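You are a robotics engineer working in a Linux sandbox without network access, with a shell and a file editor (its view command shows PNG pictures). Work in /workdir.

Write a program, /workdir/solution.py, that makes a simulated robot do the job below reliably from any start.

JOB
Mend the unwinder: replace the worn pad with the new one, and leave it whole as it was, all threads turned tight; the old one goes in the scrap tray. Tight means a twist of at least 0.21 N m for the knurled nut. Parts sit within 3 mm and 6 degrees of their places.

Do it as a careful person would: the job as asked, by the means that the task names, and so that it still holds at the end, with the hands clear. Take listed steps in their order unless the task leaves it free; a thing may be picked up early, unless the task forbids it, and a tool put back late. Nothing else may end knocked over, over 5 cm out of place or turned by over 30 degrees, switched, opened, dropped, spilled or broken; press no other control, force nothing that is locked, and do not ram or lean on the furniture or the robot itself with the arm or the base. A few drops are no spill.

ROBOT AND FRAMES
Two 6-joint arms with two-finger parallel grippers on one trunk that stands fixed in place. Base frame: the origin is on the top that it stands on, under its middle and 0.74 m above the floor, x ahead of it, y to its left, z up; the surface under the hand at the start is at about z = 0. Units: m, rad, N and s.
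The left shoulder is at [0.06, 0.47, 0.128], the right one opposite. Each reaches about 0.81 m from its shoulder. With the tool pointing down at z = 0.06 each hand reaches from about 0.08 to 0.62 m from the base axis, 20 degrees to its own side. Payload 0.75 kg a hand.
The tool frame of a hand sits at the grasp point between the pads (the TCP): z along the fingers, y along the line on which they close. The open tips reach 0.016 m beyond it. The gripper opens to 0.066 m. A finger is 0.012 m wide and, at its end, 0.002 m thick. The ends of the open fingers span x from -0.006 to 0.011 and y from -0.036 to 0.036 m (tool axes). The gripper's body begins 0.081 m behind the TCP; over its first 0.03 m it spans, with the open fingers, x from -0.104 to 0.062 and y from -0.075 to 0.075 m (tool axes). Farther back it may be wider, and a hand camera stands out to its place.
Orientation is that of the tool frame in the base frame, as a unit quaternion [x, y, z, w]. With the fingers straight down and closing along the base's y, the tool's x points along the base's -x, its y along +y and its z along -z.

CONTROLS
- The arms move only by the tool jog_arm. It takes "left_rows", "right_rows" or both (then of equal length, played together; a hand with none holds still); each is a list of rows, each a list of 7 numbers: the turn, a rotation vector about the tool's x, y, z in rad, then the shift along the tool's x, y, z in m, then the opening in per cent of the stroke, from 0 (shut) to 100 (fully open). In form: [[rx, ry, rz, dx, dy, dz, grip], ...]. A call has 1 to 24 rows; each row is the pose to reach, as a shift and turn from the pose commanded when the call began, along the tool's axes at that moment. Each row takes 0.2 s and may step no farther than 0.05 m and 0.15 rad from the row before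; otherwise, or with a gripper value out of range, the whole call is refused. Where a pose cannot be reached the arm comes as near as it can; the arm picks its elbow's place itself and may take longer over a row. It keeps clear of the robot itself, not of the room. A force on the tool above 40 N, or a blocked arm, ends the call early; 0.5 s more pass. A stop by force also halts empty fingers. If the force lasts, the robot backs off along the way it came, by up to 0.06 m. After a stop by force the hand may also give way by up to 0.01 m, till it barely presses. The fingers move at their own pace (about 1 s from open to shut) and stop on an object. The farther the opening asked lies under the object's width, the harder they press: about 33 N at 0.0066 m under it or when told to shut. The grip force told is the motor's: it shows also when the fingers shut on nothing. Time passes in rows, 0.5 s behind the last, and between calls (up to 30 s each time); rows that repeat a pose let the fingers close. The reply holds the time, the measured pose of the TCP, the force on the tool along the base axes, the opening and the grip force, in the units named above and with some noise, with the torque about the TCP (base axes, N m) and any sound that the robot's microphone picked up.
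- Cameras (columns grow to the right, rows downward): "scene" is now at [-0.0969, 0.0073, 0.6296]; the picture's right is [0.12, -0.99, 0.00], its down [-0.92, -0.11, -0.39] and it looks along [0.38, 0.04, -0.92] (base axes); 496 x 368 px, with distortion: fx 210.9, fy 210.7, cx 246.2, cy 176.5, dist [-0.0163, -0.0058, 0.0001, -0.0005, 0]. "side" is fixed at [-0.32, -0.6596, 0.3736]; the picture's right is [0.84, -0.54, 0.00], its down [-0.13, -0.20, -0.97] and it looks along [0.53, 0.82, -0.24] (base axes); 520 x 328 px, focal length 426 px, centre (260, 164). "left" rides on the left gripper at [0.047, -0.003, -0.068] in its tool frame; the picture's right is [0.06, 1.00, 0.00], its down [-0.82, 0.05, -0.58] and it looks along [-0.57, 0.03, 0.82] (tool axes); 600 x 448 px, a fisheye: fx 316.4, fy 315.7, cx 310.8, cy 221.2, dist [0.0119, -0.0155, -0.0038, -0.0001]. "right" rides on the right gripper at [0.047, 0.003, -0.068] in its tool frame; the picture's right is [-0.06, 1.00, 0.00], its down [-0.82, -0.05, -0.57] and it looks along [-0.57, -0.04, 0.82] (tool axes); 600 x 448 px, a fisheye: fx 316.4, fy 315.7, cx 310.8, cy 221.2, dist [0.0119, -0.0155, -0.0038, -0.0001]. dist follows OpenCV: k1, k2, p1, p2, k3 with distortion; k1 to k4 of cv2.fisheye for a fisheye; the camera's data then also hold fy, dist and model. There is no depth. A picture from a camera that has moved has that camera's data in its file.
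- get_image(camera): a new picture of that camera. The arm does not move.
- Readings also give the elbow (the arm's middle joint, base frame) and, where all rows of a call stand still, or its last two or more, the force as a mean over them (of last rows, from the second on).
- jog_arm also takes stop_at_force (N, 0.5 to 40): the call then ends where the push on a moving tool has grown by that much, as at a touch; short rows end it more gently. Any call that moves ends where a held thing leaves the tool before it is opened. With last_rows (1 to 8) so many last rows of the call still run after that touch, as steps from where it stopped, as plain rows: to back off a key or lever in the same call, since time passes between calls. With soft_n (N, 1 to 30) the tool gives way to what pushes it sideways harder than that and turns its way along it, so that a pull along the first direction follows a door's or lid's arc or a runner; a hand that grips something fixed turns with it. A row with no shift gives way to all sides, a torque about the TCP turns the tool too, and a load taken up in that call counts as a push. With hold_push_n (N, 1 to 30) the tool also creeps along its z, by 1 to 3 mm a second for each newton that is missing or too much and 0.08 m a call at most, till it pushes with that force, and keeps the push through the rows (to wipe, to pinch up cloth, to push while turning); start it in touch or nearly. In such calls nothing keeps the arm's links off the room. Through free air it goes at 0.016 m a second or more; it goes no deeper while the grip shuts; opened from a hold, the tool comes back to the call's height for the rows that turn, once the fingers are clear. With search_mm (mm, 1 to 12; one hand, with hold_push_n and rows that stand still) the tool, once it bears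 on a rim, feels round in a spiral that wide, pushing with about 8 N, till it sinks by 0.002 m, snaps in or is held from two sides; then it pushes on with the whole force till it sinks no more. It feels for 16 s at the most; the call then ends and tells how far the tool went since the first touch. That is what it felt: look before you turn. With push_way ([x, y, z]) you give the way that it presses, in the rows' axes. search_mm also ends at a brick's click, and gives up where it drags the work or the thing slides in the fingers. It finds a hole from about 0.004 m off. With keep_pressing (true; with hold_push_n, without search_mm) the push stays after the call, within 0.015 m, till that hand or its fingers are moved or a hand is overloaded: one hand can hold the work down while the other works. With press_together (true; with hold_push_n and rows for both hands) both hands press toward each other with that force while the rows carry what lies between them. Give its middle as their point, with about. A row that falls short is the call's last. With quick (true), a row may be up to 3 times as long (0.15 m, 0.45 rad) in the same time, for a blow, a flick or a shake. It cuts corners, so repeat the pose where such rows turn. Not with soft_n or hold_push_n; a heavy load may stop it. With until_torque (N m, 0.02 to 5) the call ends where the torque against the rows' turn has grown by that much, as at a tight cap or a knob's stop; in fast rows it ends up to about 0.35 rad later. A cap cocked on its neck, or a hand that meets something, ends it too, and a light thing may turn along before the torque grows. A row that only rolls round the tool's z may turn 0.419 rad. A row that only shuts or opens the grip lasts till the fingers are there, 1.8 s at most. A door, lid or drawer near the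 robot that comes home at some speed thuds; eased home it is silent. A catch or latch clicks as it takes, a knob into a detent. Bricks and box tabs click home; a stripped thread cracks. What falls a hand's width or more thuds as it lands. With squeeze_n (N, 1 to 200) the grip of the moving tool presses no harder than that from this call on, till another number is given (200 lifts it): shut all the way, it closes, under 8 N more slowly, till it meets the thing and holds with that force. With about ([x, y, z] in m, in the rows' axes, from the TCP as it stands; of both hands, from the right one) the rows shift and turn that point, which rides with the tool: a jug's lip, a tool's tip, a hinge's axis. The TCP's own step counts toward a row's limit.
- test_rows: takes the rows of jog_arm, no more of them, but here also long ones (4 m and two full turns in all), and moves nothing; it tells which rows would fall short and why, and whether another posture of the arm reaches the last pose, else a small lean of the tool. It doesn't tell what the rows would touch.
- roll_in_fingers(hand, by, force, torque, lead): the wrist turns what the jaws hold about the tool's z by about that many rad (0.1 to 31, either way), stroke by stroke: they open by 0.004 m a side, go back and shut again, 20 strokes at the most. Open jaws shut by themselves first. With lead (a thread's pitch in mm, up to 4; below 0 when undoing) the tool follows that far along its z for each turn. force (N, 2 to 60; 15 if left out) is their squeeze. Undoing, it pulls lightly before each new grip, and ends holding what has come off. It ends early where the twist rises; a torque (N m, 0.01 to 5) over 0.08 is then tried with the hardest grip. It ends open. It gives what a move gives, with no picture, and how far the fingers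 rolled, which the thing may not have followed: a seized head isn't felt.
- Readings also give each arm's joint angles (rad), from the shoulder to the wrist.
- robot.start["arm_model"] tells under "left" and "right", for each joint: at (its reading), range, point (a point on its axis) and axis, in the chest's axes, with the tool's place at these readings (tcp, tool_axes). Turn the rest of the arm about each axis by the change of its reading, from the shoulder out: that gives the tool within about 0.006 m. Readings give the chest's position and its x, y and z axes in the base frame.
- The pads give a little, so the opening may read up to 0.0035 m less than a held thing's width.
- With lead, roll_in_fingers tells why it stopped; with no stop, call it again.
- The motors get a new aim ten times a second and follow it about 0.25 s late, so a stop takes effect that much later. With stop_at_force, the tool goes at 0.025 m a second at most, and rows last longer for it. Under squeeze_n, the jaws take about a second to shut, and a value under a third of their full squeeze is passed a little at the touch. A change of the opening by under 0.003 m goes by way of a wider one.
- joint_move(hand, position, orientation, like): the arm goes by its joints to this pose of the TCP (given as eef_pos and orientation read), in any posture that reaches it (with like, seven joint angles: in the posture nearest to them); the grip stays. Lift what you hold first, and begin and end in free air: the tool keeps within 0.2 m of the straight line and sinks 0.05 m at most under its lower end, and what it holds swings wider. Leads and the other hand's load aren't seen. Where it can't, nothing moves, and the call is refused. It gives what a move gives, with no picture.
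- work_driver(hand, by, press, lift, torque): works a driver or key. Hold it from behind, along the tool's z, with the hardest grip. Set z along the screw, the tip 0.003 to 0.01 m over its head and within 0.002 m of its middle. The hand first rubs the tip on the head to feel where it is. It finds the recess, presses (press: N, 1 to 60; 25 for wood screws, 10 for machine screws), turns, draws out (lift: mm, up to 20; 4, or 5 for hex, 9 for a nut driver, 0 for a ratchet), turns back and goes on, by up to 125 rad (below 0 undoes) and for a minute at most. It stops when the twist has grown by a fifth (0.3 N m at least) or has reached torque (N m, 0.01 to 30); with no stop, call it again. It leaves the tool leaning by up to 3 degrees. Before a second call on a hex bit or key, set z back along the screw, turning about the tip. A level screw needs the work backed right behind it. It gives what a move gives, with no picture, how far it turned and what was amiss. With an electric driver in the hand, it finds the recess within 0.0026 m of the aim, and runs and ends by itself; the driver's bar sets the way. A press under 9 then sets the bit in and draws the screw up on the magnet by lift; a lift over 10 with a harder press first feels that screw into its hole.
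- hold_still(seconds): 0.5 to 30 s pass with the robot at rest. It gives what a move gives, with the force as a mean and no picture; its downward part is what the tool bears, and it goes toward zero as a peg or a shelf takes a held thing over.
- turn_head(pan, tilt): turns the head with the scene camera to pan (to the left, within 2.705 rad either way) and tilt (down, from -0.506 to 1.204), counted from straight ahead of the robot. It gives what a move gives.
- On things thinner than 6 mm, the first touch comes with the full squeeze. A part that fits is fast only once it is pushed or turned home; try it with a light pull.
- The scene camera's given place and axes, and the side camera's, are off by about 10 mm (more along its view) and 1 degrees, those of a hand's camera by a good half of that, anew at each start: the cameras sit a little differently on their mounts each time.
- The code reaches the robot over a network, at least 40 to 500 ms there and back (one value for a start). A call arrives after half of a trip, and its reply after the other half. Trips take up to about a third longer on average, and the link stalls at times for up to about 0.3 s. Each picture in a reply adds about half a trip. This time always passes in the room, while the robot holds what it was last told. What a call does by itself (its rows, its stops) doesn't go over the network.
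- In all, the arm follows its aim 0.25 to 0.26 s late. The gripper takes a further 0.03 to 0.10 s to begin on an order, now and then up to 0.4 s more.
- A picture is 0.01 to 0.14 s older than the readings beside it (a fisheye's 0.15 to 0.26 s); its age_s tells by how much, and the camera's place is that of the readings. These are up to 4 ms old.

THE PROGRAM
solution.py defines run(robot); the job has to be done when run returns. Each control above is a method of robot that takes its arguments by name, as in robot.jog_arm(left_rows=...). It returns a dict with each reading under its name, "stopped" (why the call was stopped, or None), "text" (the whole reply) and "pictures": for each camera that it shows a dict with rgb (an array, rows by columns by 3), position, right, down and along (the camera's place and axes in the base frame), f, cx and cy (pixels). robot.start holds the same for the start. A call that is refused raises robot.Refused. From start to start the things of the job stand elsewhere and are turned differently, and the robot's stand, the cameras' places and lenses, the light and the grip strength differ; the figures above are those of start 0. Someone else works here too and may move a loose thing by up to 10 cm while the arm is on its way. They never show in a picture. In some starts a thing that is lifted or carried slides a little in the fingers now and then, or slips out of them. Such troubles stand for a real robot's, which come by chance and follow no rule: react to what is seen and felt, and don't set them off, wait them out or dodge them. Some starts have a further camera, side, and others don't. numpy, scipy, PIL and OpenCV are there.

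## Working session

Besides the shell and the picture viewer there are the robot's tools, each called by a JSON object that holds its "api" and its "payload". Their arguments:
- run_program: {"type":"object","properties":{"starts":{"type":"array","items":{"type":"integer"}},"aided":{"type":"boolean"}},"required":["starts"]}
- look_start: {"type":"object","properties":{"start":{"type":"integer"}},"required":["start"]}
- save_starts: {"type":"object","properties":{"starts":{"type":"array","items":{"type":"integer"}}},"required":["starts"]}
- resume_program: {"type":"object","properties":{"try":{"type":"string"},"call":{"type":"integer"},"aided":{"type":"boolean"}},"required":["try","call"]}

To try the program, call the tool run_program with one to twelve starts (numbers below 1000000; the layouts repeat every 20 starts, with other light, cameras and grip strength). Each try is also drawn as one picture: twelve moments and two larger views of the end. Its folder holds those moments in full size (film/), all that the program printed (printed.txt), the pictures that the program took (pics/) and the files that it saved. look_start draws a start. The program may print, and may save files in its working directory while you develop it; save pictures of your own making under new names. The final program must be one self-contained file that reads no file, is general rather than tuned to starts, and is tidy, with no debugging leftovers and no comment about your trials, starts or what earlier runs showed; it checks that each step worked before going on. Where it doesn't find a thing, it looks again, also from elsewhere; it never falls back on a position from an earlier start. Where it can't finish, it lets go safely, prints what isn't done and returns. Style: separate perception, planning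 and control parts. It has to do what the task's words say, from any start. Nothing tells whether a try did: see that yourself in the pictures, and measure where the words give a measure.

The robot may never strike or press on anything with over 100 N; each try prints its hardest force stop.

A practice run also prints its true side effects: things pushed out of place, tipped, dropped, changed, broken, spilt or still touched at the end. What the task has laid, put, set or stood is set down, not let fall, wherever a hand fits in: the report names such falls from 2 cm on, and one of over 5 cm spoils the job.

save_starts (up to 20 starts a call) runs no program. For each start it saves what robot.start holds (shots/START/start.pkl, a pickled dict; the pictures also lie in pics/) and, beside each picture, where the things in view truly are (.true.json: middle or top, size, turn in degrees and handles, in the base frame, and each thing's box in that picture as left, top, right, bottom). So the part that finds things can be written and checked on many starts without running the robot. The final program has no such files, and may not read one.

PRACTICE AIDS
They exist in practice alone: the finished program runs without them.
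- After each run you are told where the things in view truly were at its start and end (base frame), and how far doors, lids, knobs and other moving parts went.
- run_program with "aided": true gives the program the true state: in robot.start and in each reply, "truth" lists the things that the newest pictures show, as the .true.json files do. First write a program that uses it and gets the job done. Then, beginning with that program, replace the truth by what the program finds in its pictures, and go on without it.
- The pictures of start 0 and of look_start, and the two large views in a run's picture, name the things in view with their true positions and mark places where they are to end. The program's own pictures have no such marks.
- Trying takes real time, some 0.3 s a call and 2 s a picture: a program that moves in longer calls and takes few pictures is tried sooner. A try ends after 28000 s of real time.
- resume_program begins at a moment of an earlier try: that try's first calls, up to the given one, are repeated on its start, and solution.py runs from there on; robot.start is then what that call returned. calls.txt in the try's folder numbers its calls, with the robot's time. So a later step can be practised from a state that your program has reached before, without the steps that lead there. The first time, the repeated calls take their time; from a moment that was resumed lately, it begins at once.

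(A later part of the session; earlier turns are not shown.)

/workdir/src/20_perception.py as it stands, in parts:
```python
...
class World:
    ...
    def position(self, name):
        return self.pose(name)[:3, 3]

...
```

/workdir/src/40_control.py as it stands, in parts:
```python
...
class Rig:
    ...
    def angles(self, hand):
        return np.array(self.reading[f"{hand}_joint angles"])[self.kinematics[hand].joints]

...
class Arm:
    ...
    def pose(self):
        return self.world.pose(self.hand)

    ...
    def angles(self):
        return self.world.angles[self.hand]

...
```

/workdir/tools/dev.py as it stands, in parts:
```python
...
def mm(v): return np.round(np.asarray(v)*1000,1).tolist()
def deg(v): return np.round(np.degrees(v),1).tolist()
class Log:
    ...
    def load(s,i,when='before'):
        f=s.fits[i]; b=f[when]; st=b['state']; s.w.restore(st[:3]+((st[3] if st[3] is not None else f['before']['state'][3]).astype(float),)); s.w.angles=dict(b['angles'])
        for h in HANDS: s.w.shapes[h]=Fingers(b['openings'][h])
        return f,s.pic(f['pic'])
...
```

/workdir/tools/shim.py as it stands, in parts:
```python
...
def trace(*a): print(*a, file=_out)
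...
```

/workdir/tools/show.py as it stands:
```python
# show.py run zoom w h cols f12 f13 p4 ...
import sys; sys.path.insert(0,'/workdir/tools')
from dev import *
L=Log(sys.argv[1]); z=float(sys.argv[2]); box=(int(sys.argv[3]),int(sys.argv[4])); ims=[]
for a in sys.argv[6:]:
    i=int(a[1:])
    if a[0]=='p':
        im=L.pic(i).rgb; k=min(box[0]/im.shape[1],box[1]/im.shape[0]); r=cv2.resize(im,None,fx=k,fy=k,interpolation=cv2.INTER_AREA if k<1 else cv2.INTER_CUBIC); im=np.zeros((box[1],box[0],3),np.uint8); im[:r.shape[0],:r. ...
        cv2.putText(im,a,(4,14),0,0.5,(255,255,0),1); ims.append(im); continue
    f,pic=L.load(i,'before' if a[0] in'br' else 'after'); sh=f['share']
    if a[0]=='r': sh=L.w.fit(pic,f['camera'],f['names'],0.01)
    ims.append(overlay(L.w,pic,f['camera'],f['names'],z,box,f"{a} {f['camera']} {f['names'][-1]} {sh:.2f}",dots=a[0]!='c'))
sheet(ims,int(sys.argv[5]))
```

```bash
cd /workdir && python3 tools/show.py 011_start3 1.5 450 336 4 r83 f84 f85 f86 f87 f88 f89 f90 f91 f93 f97 f99 && head -40 runs/011_start3/trace.txt | cut -c1-150
```

```text
== survey
#1 t=2.4  left 9 at [217.0, 470.6, 318.6] yaw -0.0 lean 0.3 open 66.3 F [-2.5, -2.3, -3.1]
#2 t=4.2  left 3 at [217.2, 470.7, 319.1] yaw -0.1 lean 0.4 open 19.6 F [-1.8, 0.2, -1.1]
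#3 picture p0 left
    f0 p0 left left share 1.00 moved 11.7 0.2
#4 t=6.6  left 3 at [217.2, 471.5, 319.1] yaw -0.0 lean 0.4 open 66.1 F [-1.4, 1.3, -1.1]
#5 picture p1 left
    f1 p1 left left share 1.00 moved 0.1 0.1
#6 t=9.3  right 9 at [219.0, -469.6, 320.8] yaw 0.1 lean 0.6 open 66.0 F [-1.3, -1.0, -0.7]
#7 t=11.1  right 3 at [219.0, -469.7, 320.8] yaw 0.1 lean 0.6 open 20.2 F [-0.2, -1.2, 1.6]
#8 picture p2 right
    f2 p2 right right share 1.00 moved 9.6 0.1
#9 t=13.4  right 3 at [219.3, -469.9, 320.5] yaw 0.1 lean 0.6 open 66.0 F [0.1, -1.7, 1.7]
#10 picture p3 right
    f3 p3 right right share 1.00 moved 0.2 0.2
#11 t=15.0 turn_head None pan=0.0 tilt=1.15
#12 picture p4 scene
    f4 p4 scene unwinder++++++ share 0.98 moved 5.9 0.4
    f5 p4 scene tray share 0.58 moved 3.0 0.1 mid [214.2, -324.4, 12.5] tilt [0.0, 0.0] true ([190.0, -320.0, 13.0], 0)
    f6 p4 scene new pad share 1.00 moved 1.5 0.1 mid [90.3, 147.1, 5.0] tilt [0.0, 0.0] true ([69.0, 153.0, 5.0], 0)
#13 t=20.9  left 22 at [134.1, 98.9, 211.8] yaw -79.3 lean 41.5 open 66.1 F [-2.8, -0.9, -1.6]
#14 picture p5 left
    f7 p5 left unwinder++++++ share 0.86 moved 11.5 5.1
    f8 p5 left unwinder++++++ share 0.15 moved 0.0 0.0
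#15 t=23.4  left 7 at [136.2, 97.8, 160.6] yaw -79.0 lean 43.0 open 66.1 F [0.7, 0.6, -0.8]
#16 picture p6 left
    f9 p6 left unwinder++++++ share 0.89 moved 1.8 0.4
#17 t=28.8  right 22 at [123.6, -205.1, 212.5] yaw 76.9 lean 41.9 open 66.0 F [0.2, 4.3, -1.0]
#18 picture p7 right
    f10 p7 right unwinder++++++ share 0.88 moved 7.0 1.9
    f11 p7 right unwinder++++++ share 0.12 moved 0.0 0.0
#19 t=31.3  right 7 at [120.2, -203.9, 159.5] yaw 77.1 lean 43.0 open 66.0 F [0.6, 2.7, -0.7]
#20 picture p8 right
    f12 p8 right unwinder++++++ share 0.87 moved 3.4 1.0
== draw_off right nut
#21 t=33.4  right 3 at [115.5, -203.7, 159.8] yaw 77.2 lean 43.0 open 49.7 F [-0.9, 2.8, -0.4]
#22 t=36.6  right 13 at [153.3, -53.2, 175.5] yaw 77.6 lean 0.3 open 49.7 F [1.2, -0.6, -0.5]
#23 picture p9 right
    f13 p9 right unwinder++++++ share 0.88 moved 1.8 1.7
#24 t=38.5  right 4 at [145.3, -51.9, 162.8] yaw 77.9 lean 0.3 open 49.7 F [-1.3, -6.0, -2.9]
```

View /workdir/view/a.png

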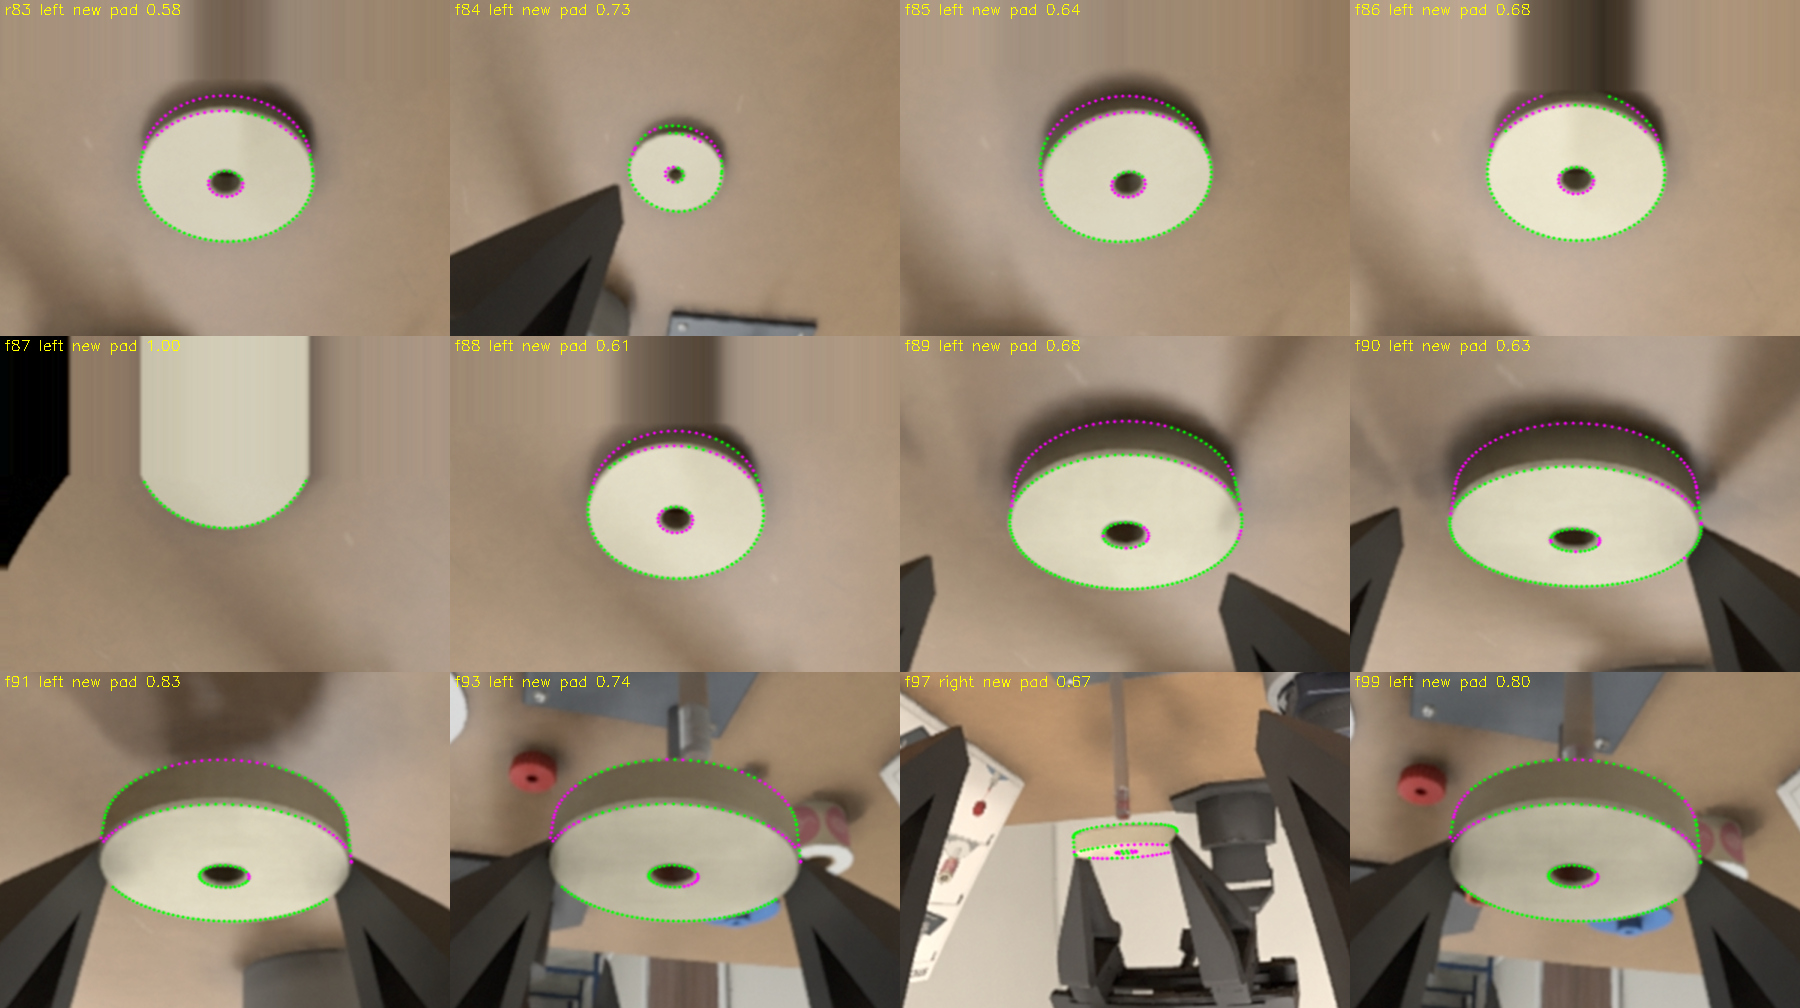

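```bash
cd /workdir && python3 - <<'E'
import sys; sys.path.insert(0,'tools')
from dev import *
L=Log('011_start3')
for i in (7,9,14,40,78,80,82,83,84,85,86,87,88,89,90,91,93):
    f,p=L.load(i,'before'); sd=np.sqrt(np.diag(L.w.covariance))[:6]; b=deg(L.w.offsets['left'])
    f,p=L.load(i,'after'); print(i,f['camera'],f['names'][-1],'ang',np.round(L.w.angles['left'],2),'off',b,deg(L.w.offsets['left']),'sd',deg(sd), mm(L.w.position('unwinder')))
E
python3 tools/show.py 011_start3 1 600 448 3 p65 p66 p67 p4 p6 p70
```

```text
7 left nut ang [ 1.38 -0.35  2.15 -0.01  0.62 -0.01] off [-0.3, -1.4, -0.6, 0.1, -2.7, 0.1] [-1.9, 0.0, -0.7, 3.2, -3.3, 1.7] sd [1.1, 1.5, 1.8, 2.5, 1.9, 2.9] [161.1, -53.5, 0.0]
9 left nut ang [ 1.4  -0.29  2.31 -0.06  0.45 -0.04] off [-1.9, 0.0, -0.7, 3.2, -3.3, 1.7] [-1.5, -0.0, -0.6, 2.7, -3.5, 2.5] sd [0.7, 0.7, 0.8, 1.5, 0.8, 2.0] [160.9, -53.7, 0.0]
14 right nut ang [ 1.4  -0.29  2.31 -0.06  0.45 -0.04] off [-0.7, -0.6, -0.1, 4.2, -3.5, 0.4] [-0.7, -0.6, -0.1, 4.2, -3.5, 0.4] sd [0.5, 0.4, 0.5, 1.2, 0.6, 1.6] [148.5, -52.9, 0.0]
40 right sleeve ang [ 1.4  -0.3   2.3  -0.06  0.45 -0.04] off [-2.7, -0.3, -0.3, 9.5, -3.3, -6.6] [-2.7, -0.3, -0.3, 9.5, -3.3, -6.6] sd [0.3, 0.3, 0.4, 0.5, 0.2, 0.7] [151.9, -54.0, -0.0]
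78 left worn pad ang [ 1.4  -0.3   2.3  -0.06  0.45 -0.04] off [-2.6, -0.4, -0.3, 9.6, -3.3, -6.7] [-2.6, -0.4, -0.3, 9.6, -3.3, -6.7] sd [0.2, 0.3, 0.3, 0.5, 0.2, 0.7] [150.9, -53.8, -0.0]
80 right tray ang [ 1.4  -0.3   2.3  -0.06  0.45 -0.04] off [-2.6, -0.3, -0.3, 9.6, -3.3, -6.7] [-2.6, -0.4, -0.3, 9.6, -3.3, -6.7] sd [0.2, 0.2, 0.3, 0.5, 0.2, 0.7] [150.9, -53.8, -0.0]
82 right worn pad ang [ 1.4  -0.3   2.3  -0.06  0.45 -0.04] off [-2.6, -0.4, -0.3, 9.6, -3.3, -6.7] [-2.6, -0.4, -0.3, 9.6, -3.3, -6.7] sd [0.2, 0.2, 0.3, 0.5, 0.2, 0.7] [150.9, -53.8, -0.0]
83 left new pad ang [ 1.44 -0.3   2.47  0.17  0.54 -0.46] off [-2.6, -0.4, -0.3, 9.6, -3.3, -6.7] [-2.6, -0.4, -0.3, 9.6, -3.3, -6.7] sd [0.3, 0.3, 0.4, 0.7, 0.4, 0.8] [150.9, -53.8, -0.0]
84 left new pad ang [ 1.54 -0.48  2.23 -0.17  1.34  0.12] off [-2.6, -0.4, -0.3, 9.6, -3.3, -6.7] [-2.6, -0.4, -0.4, 9.3, -3.3, -6.5] sd [0.5, 0.5, 0.6, 0.8, 0.7, 1.0] [150.8, -53.8, -0.0]
85 left new pad ang [ 1.58 -0.3   2.48  0.17  0.55 -0.44] off [-2.6, -0.4, -0.4, 9.3, -3.3, -6.5] [-2.9, -0.1, -0.3, 9.2, -3.4, -6.7] sd [0.5, 0.6, 0.6, 0.7, 0.8, 1.0] [151.0, -53.9, -0.0]
86 left new pad ang [ 1.46 -0.3   2.46  0.18  0.54 -0.44] off [-2.9, -0.1, -0.3, 9.2, -3.4, -6.7] [-3.0, -0.1, -0.3, 9.1, -3.3, -6.8] sd [0.5, 0.5, 0.5, 0.7, 0.7, 1.0] [151.1, -53.9, -0.0]
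87 left new pad ang [ 1.45 -0.29  2.47  0.18  0.54 -0.45] off [-3.0, -0.1, -0.3, 9.1, -3.3, -6.8] [-2.9, -0.1, -0.4, 9.2, -3.6, -6.7] sd [0.6, 0.7, 0.6, 0.9, 0.9, 1.1] [151.0, -53.9, -0.0]
88 left new pad ang [ 1.66 -0.5   2.62  0.17  0.59 -0.46] off [-2.9, -0.1, -0.4, 9.2, -3.6, -6.7] [-2.9, 0.2, -0.4, 9.2, -3.6, -6.7] sd [0.6, 0.7, 0.6, 0.8, 0.8, 1.1] [151.0, -54.0, -0.0]
89 left new pad ang [ 1.67 -0.31  2.72  0.53  0.34 -0.84] off [-2.9, 0.2, -0.4, 9.2, -3.6, -6.7] [-2.9, 0.5, -0.6, 9.2, -3.3, -6.6] sd [0.6, 0.7, 0.6, 0.9, 0.8, 1.2] [151.0, -54.1, -0.0]
90 left new pad ang [ 1.64 -0.24  2.74  0.86  0.3  -1.23] off [-2.9, 0.5, -0.6, 9.2, -3.3, -6.6] [-3.0, 0.5, -0.7, 9.3, -2.9, -6.1] sd [0.7, 0.6, 0.5, 1.0, 0.7, 1.3] [151.0, -54.1, -0.0]
91 left new pad ang [ 1.64 -0.35  2.72  0.45  0.36 -0.82] off [-3.0, 0.5, -0.7, 9.3, -2.9, -6.1] [-3.0, 0.5, -0.7, 9.3, -2.9, -6.1] sd [0.6, 0.6, 0.6, 1.1, 0.8, 1.4] [151.0, -54.1, -0.0]
93 left new pad ang [ 1.45  0.25  1.54 -0.16  0.87  0.1 ] off [-3.0, 0.5, -0.7, 9.3, -2.9, -6.1] [-3.0, 0.5, -0.7, 9.3, -2.9, -6.1] sd [0.7, 0.8, 0.9, 1.3, 1.0, 1.5] [151.0, -54.1, -0.0]<stdin>:5: RuntimeWarning: invalid value encountered in sqrt
```

View /workdir/view/a.png

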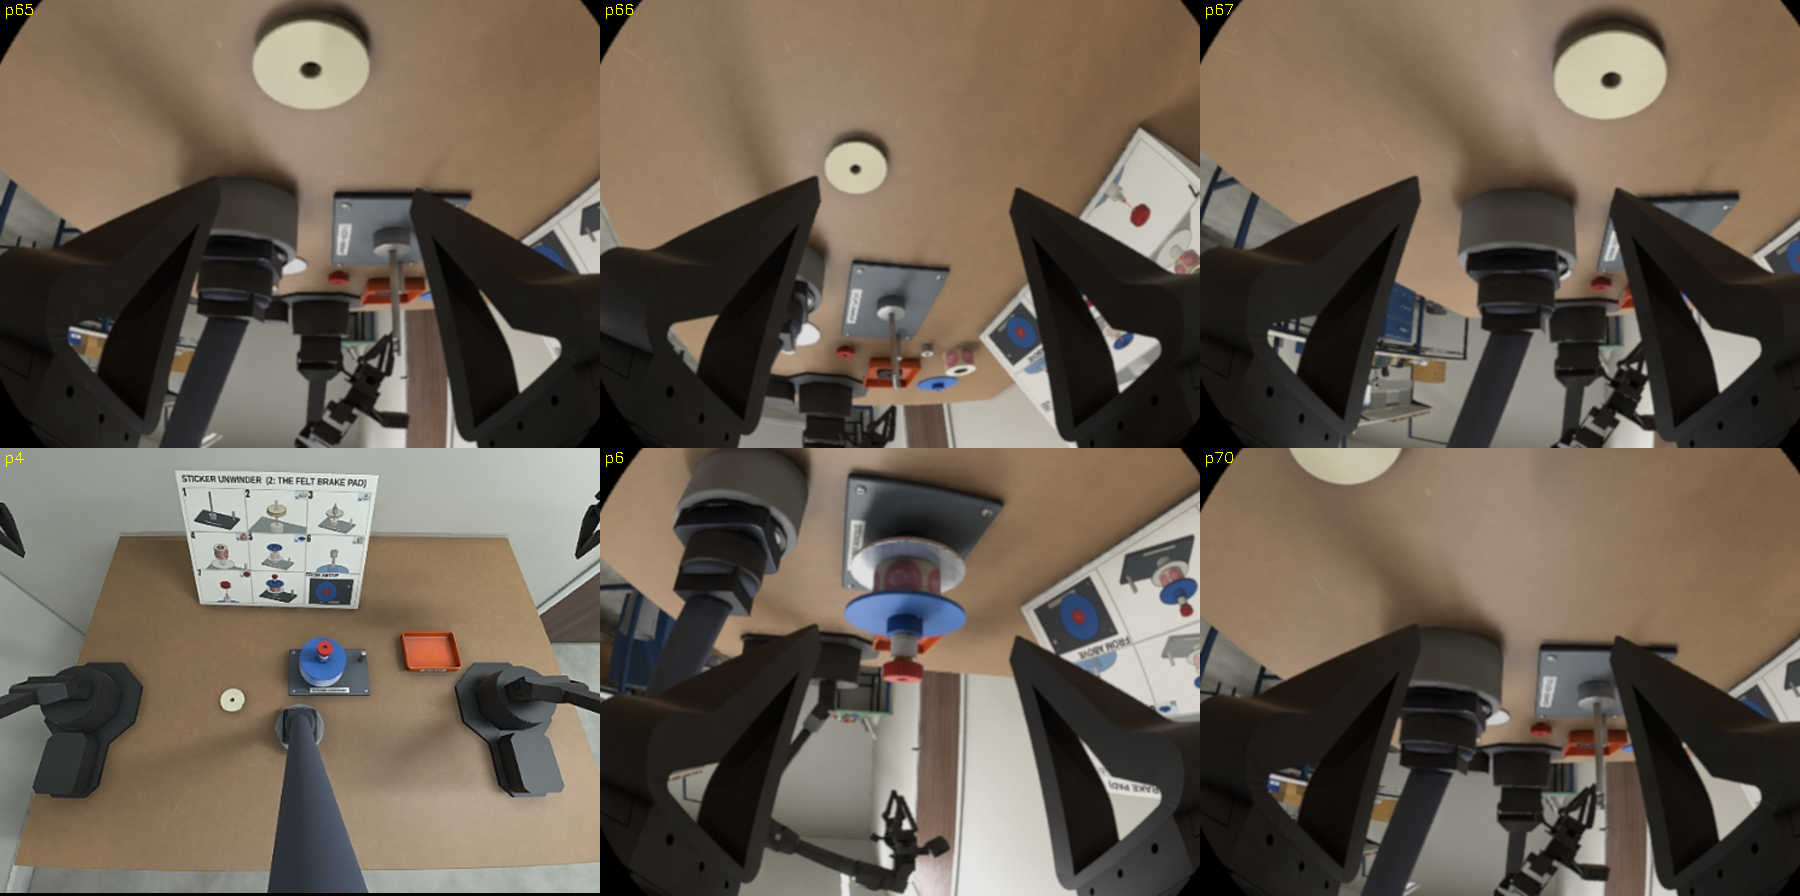

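```bash
cd /workdir && cat > tools/drift.py <<'E'
import sys; sys.path.insert(0,'/workdir/tools')
from dev import *
L=Log(sys.argv[1]); lo,hi,st=map(int,sys.argv[2:5])
for i in range(lo,min(hi,len(L.fits)),st):
    f,p=L.load(i,'after'); w=L.w
    if 'unwinder' not in w.locals: continue
    U=w.pose('unwinder'); sd=np.sqrt(np.abs(np.diag(w.covariance)))[w.slots['unwinder']]
    print(i,f['camera'][0],f['names'][0][:6].ljust(6),round(f['share'],2),'L',deg(w.offsets['left']),'R',deg(w.offsets['right']),'U',mm(U[:2,3]),deg(np.arctan2(U[1,0],U[0,0])),'sd',deg(sd[2]),mm(sd[3:5]))
E
python3 tools/drift.py 011_start3 4 42 1; for s in 0 2 9; do echo $s; python3 tools/drift.py 011_start$s 12 400 30; done
```

```text
4 s unwind 0.98 L [0.0, 0.0, 0.0, 0.0, 0.0, 0.0] R [0.0, 0.0, 0.0, 0.0, 0.0, 0.0] U [162.2, -54.4] 0.2 sd 4.6 [10.0, 10.0]
5 s tray   0.58 L [0.0, 0.0, 0.0, 0.0, 0.0, 0.0] R [0.0, 0.0, 0.0, 0.0, 0.0, 0.0] U [162.8, -55.9] 0.3 sd 1.3 [7.8, 7.8]
6 s new pa 1.0 L [0.0, 0.0, 0.0, 0.0, 0.0, 0.0] R [0.0, 0.0, 0.0, 0.0, 0.0, 0.0] U [162.1, -56.0] 0.3 sd 1.2 [5.6, 5.2]
7 l unwind 0.86 L [-1.9, 0.0, -0.7, 3.2, -3.3, 1.7] R [0.0, 0.0, 0.0, 0.0, 0.0, 0.0] U [161.1, -53.5] 0.8 sd 1.1 [3.4, 3.4]
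8 l unwind 0.15 L [14.5, 2.2, -1.8, -4.8, -1.7, -3.4] R [0.0, 0.0, 0.0, 0.0, 0.0, 0.0] U [170.0, -49.8] 0.8 sd 1.1 [3.4, 3.4]
9 l unwind 0.89 L [-1.5, -0.0, -0.6, 2.7, -3.5, 2.5] R [0.0, 0.0, 0.0, 0.0, 0.0, 0.0] U [160.9, -53.7] 1.1 sd 0.7 [3.3, 3.0]
10 r unwind 0.88 L [-0.9, -0.5, -0.2, 3.4, -3.5, 1.4] R [-3.5, 0.6, -0.5, 0.7, 1.9, -1.8] U [152.7, -52.8] -0.2 sd 0.6 [3.2, 3.0]
11 r unwind 0.12 L [-2.4, 1.4, -1.9, 3.0, -3.7, 2.0] R [11.6, 1.9, 0.3, 5.1, -2.5, -4.6] U [169.8, -59.4] 1.7 sd 0.6 [3.2, 3.0]
12 r unwind 0.87 L [-0.7, -0.6, -0.1, 3.9, -3.5, 0.7] R [-2.2, 0.5, -0.4, -0.2, 1.9, -0.1] U [149.9, -52.6] -0.8 sd 0.4 [2.5, 2.6]
13 r unwind 0.88 L [-0.7, -0.6, -0.1, 4.2, -3.5, 0.4] R [-1.3, 0.5, -0.4, -1.8, 2.0, 1.8] U [148.6, -52.9] -1.0 sd 0.3 [2.1, 2.5]
14 r unwind 0.85 L [-0.7, -0.6, -0.1, 4.2, -3.5, 0.4] R [-1.3, 0.5, -0.4, -1.8, 1.9, 1.7] U [148.5, -52.9] -1.0 sd 0.3 [2.0, 1.9]
15 r unwind 0.8 L [-0.7, -0.6, -0.1, 4.2, -3.5, 0.4] R [-1.2, 0.4, -0.4, -1.8, 1.8, 1.7] U [148.5, -53.0] -1.1 sd 0.3 [2.0, 1.9]
16 l unwind 0.85 L [-2.6, -0.3, -0.4, 9.5, -3.4, -6.5] R [-1.8, 0.4, -0.4, -1.8, 1.8, 1.8] U [152.1, -53.8] -1.7 sd 0.3 [2.0, 1.9]
17 l nut    0.73 L [-2.6, -0.3, -0.4, 9.5, -3.4, -6.5] R [-1.8, 0.4, -0.4, -1.8, 1.8, 1.8] U [152.1, -53.8] -1.8 sd 0.2 [1.8, 1.8]
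18 l unwind 0.85 L [-2.7, -0.2, -0.3, 9.5, -3.4, -6.5] R [-1.7, 0.4, -0.3, -1.8, 1.8, 1.8] U [152.0, -53.8] -1.7 sd 0.2 [1.8, 1.8]
19 l nut    0.78 L [-2.7, -0.2, -0.3, 9.5, -3.4, -6.6] R [-1.7, 0.4, -0.3, -1.8, 1.8, 1.8] U [152.0, -53.8] -1.7 sd 0.2 [1.7, 1.8]
20 l unwind 0.87 L [-2.7, -0.3, -0.3, 9.5, -3.4, -6.6] R [-1.7, 0.3, -0.3, -1.8, 1.8, 1.8] U [151.9, -53.9] -1.7 sd 0.2 [1.7, 1.8]
21 l nut    0.89 L [-2.7, -0.3, -0.3, 9.5, -3.4, -6.6] R [-1.7, 0.3, -0.3, -1.8, 1.8, 1.8] U [151.9, -53.9] -1.7 sd 0.2 [1.7, 1.7]
22 l unwind 0.87 L [-2.7, -0.3, -0.3, 9.5, -3.3, -6.6] R [-1.7, 0.3, -0.3, -1.8, 1.8, 1.7] U [151.9, -53.9] -1.7 sd 0.2 [1.7, 1.7]
23 l nut    0.86 L [-2.7, -0.3, -0.3, 9.5, -3.3, -6.6] R [-1.7, 0.3, -0.3, -1.8, 1.8, 1.7] U [151.9, -53.9] -1.7 sd 0.2 [1.6, 1.7]
24 l unwind 0.86 L [-2.7, -0.3, -0.3, 9.5, -3.3, -6.6] R [-1.7, 0.3, -0.3, -1.8, 1.8, 1.7] U [151.9, -54.0] -1.7 sd 0.2 [1.6, 1.7]
25 l nut    0.83 L [-2.7, -0.3, -0.3, 9.5, -3.3, -6.6] R [-1.7, 0.3, -0.3, -1.8, 1.8, 1.7] U [151.9, -54.0] -1.7 sd 0.2 [1.6, 1.7]
26 l unwind 0.85 L [-2.7, -0.3, -0.4, 9.5, -3.3, -6.6] R [-1.7, 0.3, -0.3, -1.8, 1.8, 1.7] U [151.9, -54.0] -1.7 sd 0.2 [1.6, 1.7]
27 l nut    0.77 L [-2.7, -0.3, -0.4, 9.5, -3.3, -6.6] R [-1.7, 0.3, -0.3, -1.8, 1.8, 1.7] U [152.0, -54.0] -1.7 sd 0.2 [1.6, 1.7]
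28 l unwind 0.84 L [-2.7, -0.3, -0.4, 9.5, -3.3, -6.7] R [-1.7, 0.3, -0.3, -1.8, 1.8, 1.7] U [152.0, -54.0] -1.7 sd 0.2 [1.6, 1.7]
29 l nut    0.79 L [-2.7, -0.3, -0.4, 9.5, -3.3, -6.7] R [-1.7, 0.3, -0.3, -1.8, 1.8, 1.7] U [152.0, -54.0] -1.7 sd 0.2 [1.6, 1.7]
30 r unwind 0.8 L [-2.7, -0.3, -0.4, 9.5, -3.3, -6.7] R [-1.8, 0.5, -0.4, -1.6, 1.9, 1.5] U [152.0, -54.1] -1.7 sd 0.2 [1.6, 1.7]
31 r nut    0.78 L [-2.7, -0.3, -0.4, 9.5, -3.3, -6.7] R [-1.8, 0.5, -0.4, -1.6, 1.9, 1.5] U [152.0, -54.1] -1.7 sd 0.2 [1.6, 1.7]
32 l unwind 0.84 L [-2.7, -0.3, -0.4, 9.5, -3.3, -6.7] R [-1.8, 0.5, -0.4, -1.6, 1.9, 1.5] U [152.0, -54.1] -1.7 sd 0.2 [1.6, 1.7]
33 l nut    0.79 L [-2.7, -0.3, -0.4, 9.5, -3.3, -6.7] R [-1.8, 0.4, -0.3, -1.6, 1.8, 1.5] U [151.9, -54.1] -1.7 sd 0.2 [1.6, 1.7]
34 r nut    0.79 L [-2.7, -0.3, -0.4, 9.5, -3.3, -6.7] R [-1.8, 0.4, -0.3, -1.6, 1.8, 1.6] U [151.9, -54.1] -1.7 sd 0.2 [1.6, 1.7]
35 r nut    0.95 L [-2.7, -0.3, -0.4, 9.5, -3.3, -6.7] R [-1.8, 0.2, -0.4, -1.6, 2.0, 1.6] U [151.9, -54.1] -1.7 sd 0.2 [1.6, 1.7]
36 r unwind 0.81 L [-2.7, -0.3, -0.4, 9.5, -3.3, -6.6] R [-1.8, 0.5, -0.4, -1.7, 1.9, 1.5] U [151.8, -54.0] -1.7 sd 0.2 [1.5, 1.7]
37 r unwind 0.77 L [-2.7, -0.3, -0.3, 9.5, -3.3, -6.6] R [-1.8, 0.5, -0.4, -1.7, 1.8, 1.5] U [151.8, -54.0] -1.7 sd 0.2 [1.5, 1.6]
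38 r unwind 0.75 L [-2.7, -0.3, -0.3, 9.5, -3.3, -6.6] R [-1.8, 0.4, -0.3, -1.7, 1.9, 1.5] U [151.8, -54.0] -1.7 sd 0.2 [1.5, 1.6]
39 r unwind 0.77 L [-2.7, -0.3, -0.3, 9.5, -3.3, -6.6] R [-1.9, 0.4, -0.3, -1.6, 1.9, 1.6] U [151.9, -54.0] -1.7 sd 0.2 [1.5, 1.6]
40 r sleeve 0.81 L [-2.7, -0.3, -0.3, 9.5, -3.3, -6.6] R [-1.9, 0.4, -0.3, -1.6, 1.9, 1.6] U [151.9, -54.0] -1.7 sd 0.2 [1.5, 1.6]
41 l unwind 0.85 L [-2.7, -0.3, -0.4, 9.5, -3.3, -6.6] R [-1.9, 0.4, -0.2, -1.6, 1.9, 1.6] U [151.9, -54.0] -1.7 sd 0.2 [1.5, 1.6]
0
12 l unwind 0.91 L [-0.2, -0.4, 0.9, 1.6, -1.0, 1.8] R [-0.6, 0.1, -0.3, 1.1, 0.7, 1.8] U [140.5, 51.5] -0.3 sd 0.3 [1.9, 2.5]
42 r sleeve 0.44 L [0.4, -0.2, 0.6, 1.6, -0.9, 1.9] R [0.9, -0.3, -0.3, -2.2, 1.7, 6.2] U [137.2, 49.6] -0.8 sd 0.2 [1.3, 1.6]
72 r unwind 0.77 L [0.3, -0.1, 0.6, 1.6, -0.8, 1.8] R [0.9, -0.4, -0.2, -2.2, 1.7, 6.3] U [137.1, 49.0] -0.8 sd 0.2 [1.2, 1.3]
102 r unwind 0.83 L [-0.0, 0.1, 0.1, 1.5, -0.6, 1.9] R [-0.1, -0.3, 0.0, 0.4, 1.2, 3.0] U [138.8, 49.1] -0.5 sd 0.1 [0.9, 1.0]
132 l platte 0.87 L [-0.2, 0.3, -0.0, 1.5, -0.8, 1.8] R [-0.1, -0.4, 0.0, 0.2, 1.2, 3.2] U [138.9, 49.1] -0.5 sd 0.1 [0.9, 0.9]
162 r roll   0.8 L [0.1, 0.1, 0.3, 1.5, -0.8, 1.9] R [-0.0, -0.5, 0.1, -0.1, 1.3, 3.4] U [139.0, 48.9] -0.5 sd 0.1 [0.9, 0.9]
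192 r unwind 0.83 L [-0.3, 0.1, 0.2, 2.0, -0.6, 1.8] R [0.0, -0.4, 0.0, -0.2, 1.3, 3.5] U [139.0, 49.1] -0.5 sd 0.1 [0.8, 0.8]
222 r sleeve 0.6 L [0.1, 0.5, -0.1, 1.6, -0.3, 1.7] R [0.0, -0.4, 0.0, -0.3, 1.3, 3.6] U [138.9, 49.2] -0.5 sd 0.1 [0.8, 0.8]
2
12 l unwind 0.89 L [0.2, -0.1, -0.4, 1.5, -2.7, -0.6] R [-1.1, -0.3, -0.2, 1.6, 0.6, 1.0] U [245.9, 47.3] -0.5 sd 0.3 [2.2, 2.7]
42 l sleeve 0.82 L [-0.2, -0.0, -0.4, 1.7, -2.7, -0.5] R [-2.4, -0.0, -0.5, 5.5, 0.5, -3.9] U [248.2, 48.3] 0.1 sd 0.2 [1.4, 1.6]
72 r platte 0.13 L [-0.2, -0.1, -0.3, 1.7, -2.7, -0.6] R [-2.5, 0.2, -0.5, 5.5, 0.4, -4.1] U [248.6, 48.3] 0.0 sd 0.2 [1.2, 1.2]
102 r unwind 0.86 L [-0.1, -0.2, -0.2, 1.6, -2.6, -0.6] R [-1.7, 0.1, -0.6, 3.2, 0.9, -1.1] U [247.4, 48.5] -0.1 sd 0.1 [1.0, 1.0]
132 r platte 0.47 L [-0.2, -0.3, 0.3, 1.6, -2.4, -0.5] R [-1.8, 0.1, -0.7, 3.9, 0.9, -1.9] U [247.2, 48.5] -0.2 sd 0.1 [0.9, 0.9]
162 r unwind 0.9 L [-0.0, -0.3, -0.1, 1.6, -2.6, -0.7] R [-1.9, 0.1, -0.7, 3.9, 0.9, -1.9] U [247.2, 48.6] -0.2 sd 0.1 [0.9, 0.9]
192 r roll   0.62 L [-0.1, -0.0, -0.3, 1.7, -2.5, -0.6] R [-1.9, 0.1, -0.7, 4.0, 0.9, -2.1] U [247.3, 48.7] -0.2 sd 0.1 [0.9, 0.9]
222 l flange 0.67 L [-0.3, -0.1, -0.2, 2.0, -2.5, -0.8] R [-1.9, 0.2, -0.8, 4.2, 0.9, -2.3] U [247.5, 48.8] -0.2 sd 0.1 [0.9, 0.8]
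252 l nut    0.76 L [-0.3, -0.0, -0.4, 1.7, -2.4, -0.7] R [-2.0, 0.2, -0.8, 4.3, 0.9, -2.4] U [247.5, 48.9] -0.2 sd 0.1 [0.8, 0.8]
282 r unwind 0.91 L [-0.1, -0.1, -0.3, 1.6, -2.4, -0.6] R [-2.0, 0.2, -0.8, 4.4, 0.9, -2.5] U [247.6, 48.9] -0.2 sd 0.1 [0.8, 0.8]
9
12 l unwind 0.9 L [-1.7, -0.9, 0.5, 2.5, 1.4, 0.6] R [0.6, 0.2, -0.3, -0.1, -1.4, -1.9] U [239.7, 53.1] 1.1 sd 0.3 [2.1, 2.7]
42 l sleeve 0.77 L [-1.9, -0.8, 0.4, 2.5, 1.6, 0.5] R [0.0, 0.3, -0.3, 1.8, -1.6, -4.4] U [240.6, 53.4] 1.3 sd 0.2 [1.5, 1.7]
72 r platte 0.13 L [-2.0, -0.3, -0.0, 2.5, 1.9, 0.5] R [-0.2, 0.3, -0.3, 2.4, -1.7, -5.2] U [241.3, 53.1] 1.3 sd 0.2 [1.3, 1.2]
102 r unwind 0.79 L [-1.8, -0.5, 0.1, 2.8, 1.8, 0.4] R [0.5, 0.1, -0.3, 0.2, -1.3, -2.4] U [239.7, 52.7] 1.1 sd 0.1 [1.0, 1.0]
132 r unwind 0.83 L [-1.7, -0.7, 0.3, 2.7, 1.4, 0.4] R [0.4, 0.1, -0.1, 0.7, -1.5, -2.8] U [239.4, 52.6] 1.0 sd 0.1 [1.0, 1.0]
162 r platte 0.56 L [-1.9, -0.8, 0.7, 2.2, 2.4, 0.7] R [0.4, 0.1, -0.1, 0.7, -1.5, -3.0] U [239.4, 52.5] 1.0 sd 0.1 [0.9, 0.9]
192 l unwind 0.29 L [-1.9, -0.7, 0.6, 2.2, 2.3, 0.7] R [0.4, 0.1, -0.1, 0.7, -1.5, -3.0] U [239.4, 52.5] 1.0 sd 0.1 [0.9, 0.9]
222 r platte 0.31 L [-1.7, -0.5, 0.1, 2.4, 1.9, 0.7] R [0.4, 0.1, -0.1, 0.7, -1.5, -3.0] U [239.3, 52.6] 1.0 sd 0.1 [0.9, 0.9]
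```

```bash
cd /workdir && cat > tools/steps.py <<'E'
# steps.py runs... : time and calls per step
import sys,re,glob
for run in sys.argv[1:]:
  for f in sorted(glob.glob(f'/workdir/runs/{run}*/trace.txt')):
    out=[]; t=0; cur=None; t0=0; pics=0
    for l in open(f):
        m=re.match(r'#\d+ t=([\d.]+)',l)
        if m: t=float(m.group(1))
        if ' picture p' in l: pics+=1
        if l.startswith('=='):
            if cur: out.append(f'{cur}:{t-t0:.0f}/{pics}')
            w=l.split()[1:]; cur=w[0][:4]+'.'+(w[-1][:4] if len(w)>1 else ''); t0=t; pics=0
        if l.startswith('!!'): out.append('['+l[3:].strip()[:70]+']')
    out.append(f'{cur}:{t-t0:.0f}/{pics}')
    print(f.split('/')[-2],*out,'\n')
E
python3 tools/steps.py 011; awk '/== start_on_spindle platter/,/== pick_up roll/' runs/011_start2/trace.txt | cut -c1-150 | awk '!/share 0\.[0-3]/' | head -80
```

```text
011_start0 surv.:36/9 draw.nut:12/3 unsc.left:134/9 park.nut:14/3 draw.slee:17/5 park.slee:15/3 draw.flan:22/5 park.flan:15/3 draw.roll:23/5 park.roll:18/3 draw.plat:25/5 park.plat:14/3 draw.pad:30/5 scra.pad:18/4 pick.pad:24/4 star.pad:20/5 slid.pad:16/4 pick.plat:19/4 star.plat:13/5 slid.plat:15/4 pick.roll:22/4 star.roll:33/11 slid.roll:9/2 pick.flan:20/4 star.flan:46/8 slid.flan:12/3 pick.slee:29/4 [Failure the robot refused jog_arm: row 1 steps farther than a row can;] star.slee:14/4 

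011_start2 surv.:34/9 draw.nut:18/3 unsc.left:106/9 park.nut:13/3 draw.slee:19/5 park.slee:13/3 draw.flan:21/5 park.flan:13/3 draw.roll:20/5 park.roll:13/3 draw.plat:25/5 park.plat:18/3 draw.pad:32/5 scra.pad:21/4 pick.pad:18/4 star.pad:16/5 slid.pad:17/5 [Mishap the platter is no longer where it was] pick.plat:10/2 pick.plat:24/5 star.plat:20/5 slid.plat:15/4 pick.roll:19/4 star.roll:43/14 slid.roll:9/2 pick.flan:21/4 star.flan:14/5 slid.flan:11/3 pick.slee:18/4 star.slee:14/5 slid.slee:8/2 pick.nut:17/4 star.nut:16/5 scre.left:163/15 with.:10/0 

011_start3 surv.:31/9 draw.nut:13/3 unsc.righ:113/9 park.nut:13/3 draw.slee:16/5 park.slee:12/3 draw.flan:19/5 park.flan:14/3 draw.roll:29/5 park.roll:12/3 draw.plat:24/5 park.plat:12/3 draw.pad:24/5 scra.pad:18/4 pick.pad:4/1 [Mishap the new pad is no longer where it was] sear.pad:17/4 pick.pad:29/5 [Failure the robot refused jog_arm: row 1 steps farther than a row can;] star.pad:37/7 

011_start9 surv.:35/9 draw.nut:14/3 unsc.left:106/9 park.nut:14/3 draw.slee:20/5 park.slee:18/3 draw.flan:19/5 park.flan:14/3 draw.roll:20/5 park.roll:18/3 draw.plat:23/5 park.plat:19/3 draw.pad:28/5 scra.pad:17/4 pick.pad:26/4 star.pad:90/23 slid.pad:16/4 pick.plat:23/4 star.plat:30/8 slid.plat:16/4 [Mishap the roll is no longer where it was] pick.roll:18/3 [Mishap the roll is no longer where it was] pick.roll:15/3 [Mishap the roll is no longer where it was] pick.roll:13/3 star.roll:0/0 

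== start_on_spindle platter
#277 t=457.5  left 20 at [247.6, 45.2, 182.9] yaw -66.4 lean 1.2 open 22.4 F [-1.6, 4.3, -4.0]
#278 picture p86 left
    f126 p86 left unwinder+ share 0.50 moved 0.0 0.0
    f127 p86 left platter share 0.75 moved 0.1 0.1 mid [246.2, 49.7, 161.9] tilt [-0.5, -1.5] true ([239.0, 48.0, 164.0], 1)
#279 picture p87 right
    f128 p87 right unwinder+ share 0.88 moved 0.8 0.0
    f129 p87 right platter share 0.60 moved 0.0 0.0 mid [246.2, 49.7, 161.9] tilt [-0.5, -1.5] true ([239.0, 48.0, 164.0], 1)
    f130 p87 right platter share 0.60 moved 3.5 0.8 mid [246.6, 47.7, 163.6] tilt [-0.0, -0.9] true ([239.0, 48.0, 164.0], 1)
    f132 p87 right platter share 0.47 moved 0.0 0.0 mid [246.6, 48.7, 160.9] tilt [-5.1, 9.0] true ([239.0, 48.0, 164.0], 1)
    f137 p87 right platter share 0.59 moved 9.1 0.8 mid [246.6, 47.5, 163.6] tilt [0.0, -0.9] true ([239.0, 48.0, 164.0], 1)
    f139 p87 right platter share 0.41 moved 0.0 0.0 mid [246.7, 48.8, 154.9] tilt [-5.1, 9.0] true ([239.0, 48.0, 164.0], 1)
#280 t=462.1  left 4 at [251.0, 45.7, 177.7] yaw -65.2 lean 1.2 open 22.4 F [1.1, -1.2, -1.6]
#281 t=463.7  left 4 at [250.3, 45.8, 177.1] yaw -66.1 lean 1.0 open 22.4 F [-1.1, 2.4, -3.1]
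#282 t=465.2  left 4 at [249.4, 46.7, 174.1] yaw -65.8 lean 0.8 open 22.4 F [-0.4, 2.8, -4.7]
#283 t=466.6  left 4 at [249.3, 44.6, 174.7] yaw -66.0 lean 0.9 open 22.4 F [-0.8, 2.5, -3.6]
#284 picture p88 right
    f144 p88 right unwinder+ share 0.89 moved 0.1 0.0
    f145 p88 right platter share 0.59 moved 0.0 0.0 mid [248.1, 48.0, 153.3] tilt [0.3, 0.1] true ([240.0, 49.0, 154.0], 0)
    f146 p88 right platter share 0.58 moved 1.6 0.8 mid [247.7, 47.3, 153.7] tilt [0.5, -0.7] true ([240.0, 49.0, 154.0], 0)
    f147 p88 right platter share 0.54 moved 4.2 9.9 mid [247.9, 48.3, 153.7] tilt [0.6, -1.5] true ([240.0, 49.0, 154.0], 0)
    f148 p88 right platter share 0.53 moved 7.7 4.1 mid [247.4, 45.2, 145.3] tilt [-0.3, 9.7] true ([240.0, 49.0, 154.0], 0)
    f153 p88 right platter share 0.55 moved 7.3 0.2 mid [247.7, 47.4, 153.6] tilt [0.4, 0.1] true ([240.0, 49.0, 154.0], 0)
    f154 p88 right platter share 0.51 moved 7.9 10.2 mid [248.0, 48.3, 153.5] tilt [0.7, -1.2] true ([240.0, 49.0, 154.0], 0)
    f155 p88 right platter share 0.55 moved 3.0 4.1 mid [247.5, 45.4, 145.3] tilt [-0.3, 9.7] true ([240.0, 49.0, 154.0], 0)
#285 picture p89 left
    f160 p89 left unwinder+ share 0.95 moved 1.2 0.2
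    f161 p89 left platter share 0.74 moved 0.5 1.0 mid [247.6, 47.3, 153.7] tilt [-0.2, -0.0] true ([240.0, 49.0, 154.0], 0)
#286 t=469.9  left 4 at [249.0, 44.8, 175.9] yaw -65.9 lean 0.8 open 22.4 F [-0.8, 3.6, -4.2]
#287 t=472.1  left 7 at [249.2, 45.1, 163.3] yaw -66.2 lean 0.9 open 22.7 F [-0.6, 0.4, -2.5]
#288 picture p90 right
    f162 p90 right unwinder+ share 0.90 moved 0.0 0.0
    f163 p90 right platter share 0.72 moved 0.3 0.6 mid [248.0, 48.7, 142.5] tilt [0.4, -0.3] true ([241.0, 50.0, 142.0], 1)
== slide_home platter 
#289 t=474.7  left 8 at [248.8, 43.9, 140.4] yaw -65.9 lean 1.8 open 22.4 F [-0.2, -0.8, -1.0]
#290 picture p91 right
    f164 p91 right unwinder+ share 0.88 moved 0.0 0.0
    f165 p91 right platter share 0.76 moved 1.9 2.0 mid [248.0, 49.0, 119.5] tilt [1.3, -0.9] true ([240.0, 50.0, 118.0], 3)
#291 t=477.5  left 9 at [248.6, 46.4, 110.3] yaw -65.9 lean 3.1 open 22.4 F [1.6, -0.1, 0.5]
#292 picture p92 right
    f166 p92 right unwinder+ share 0.84 moved 0.1 0.0
    f167 p92 right platter share 0.82 moved 0.7 0.2 mid [248.5, 50.3, 90.0] tilt [-0.1, -0.1] true ([240.0, 50.0, 90.0], 2)
#293 t=480.1  left 8 at [248.0, 46.9, 83.7] yaw -65.7 lean 2.8 open 22.4 F [-1.7, 1.8, -0.8]
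#294 picture p93 right
    f168 p93 right unwinder+ share 0.75 moved 0.0 0.0
    f169 p93 right platter share 0.79 moved 0.8 0.2 mid [248.0, 50.1, 62.6] tilt [-0.2, -0.4] true ([240.0, 50.0, 62.0], 2)
#295 t=482.4  left 6 at [248.2, 46.2, 76.5] yaw -66.2 lean 2.7 open 22.4 F [-1.7, 5.7, 0.4]
#296 t=484.3  left 3 at [248.2, 46.2, 76.5] yaw -66.2 lean 2.7 open 36.5 F [0.7, -1.4, 0.5]
#297 t=487.2  left 11 at [248.7, 45.0, 171.5] yaw -66.2 lean 3.2 open 36.5 F [-1.7, 2.1, -1.3]
#298 picture p94 right
    f170 p94 right unwinder++ share 0.87 moved 0.0 0.0
    f171 p94 right platter share 0.89 moved 0.3 0.1 mid [247.4, 48.7, 55.0] tilt [-0.0, 0.1] true ([240.0, 51.0, 55.0], 0)
    f172 p94 right platter share 0.89 moved 3.9 0.2 mid [247.3, 48.5, 55.1] tilt [-0.0, 0.2] true ([240.0, 51.0, 55.0], 0)
== pick_up roll
```

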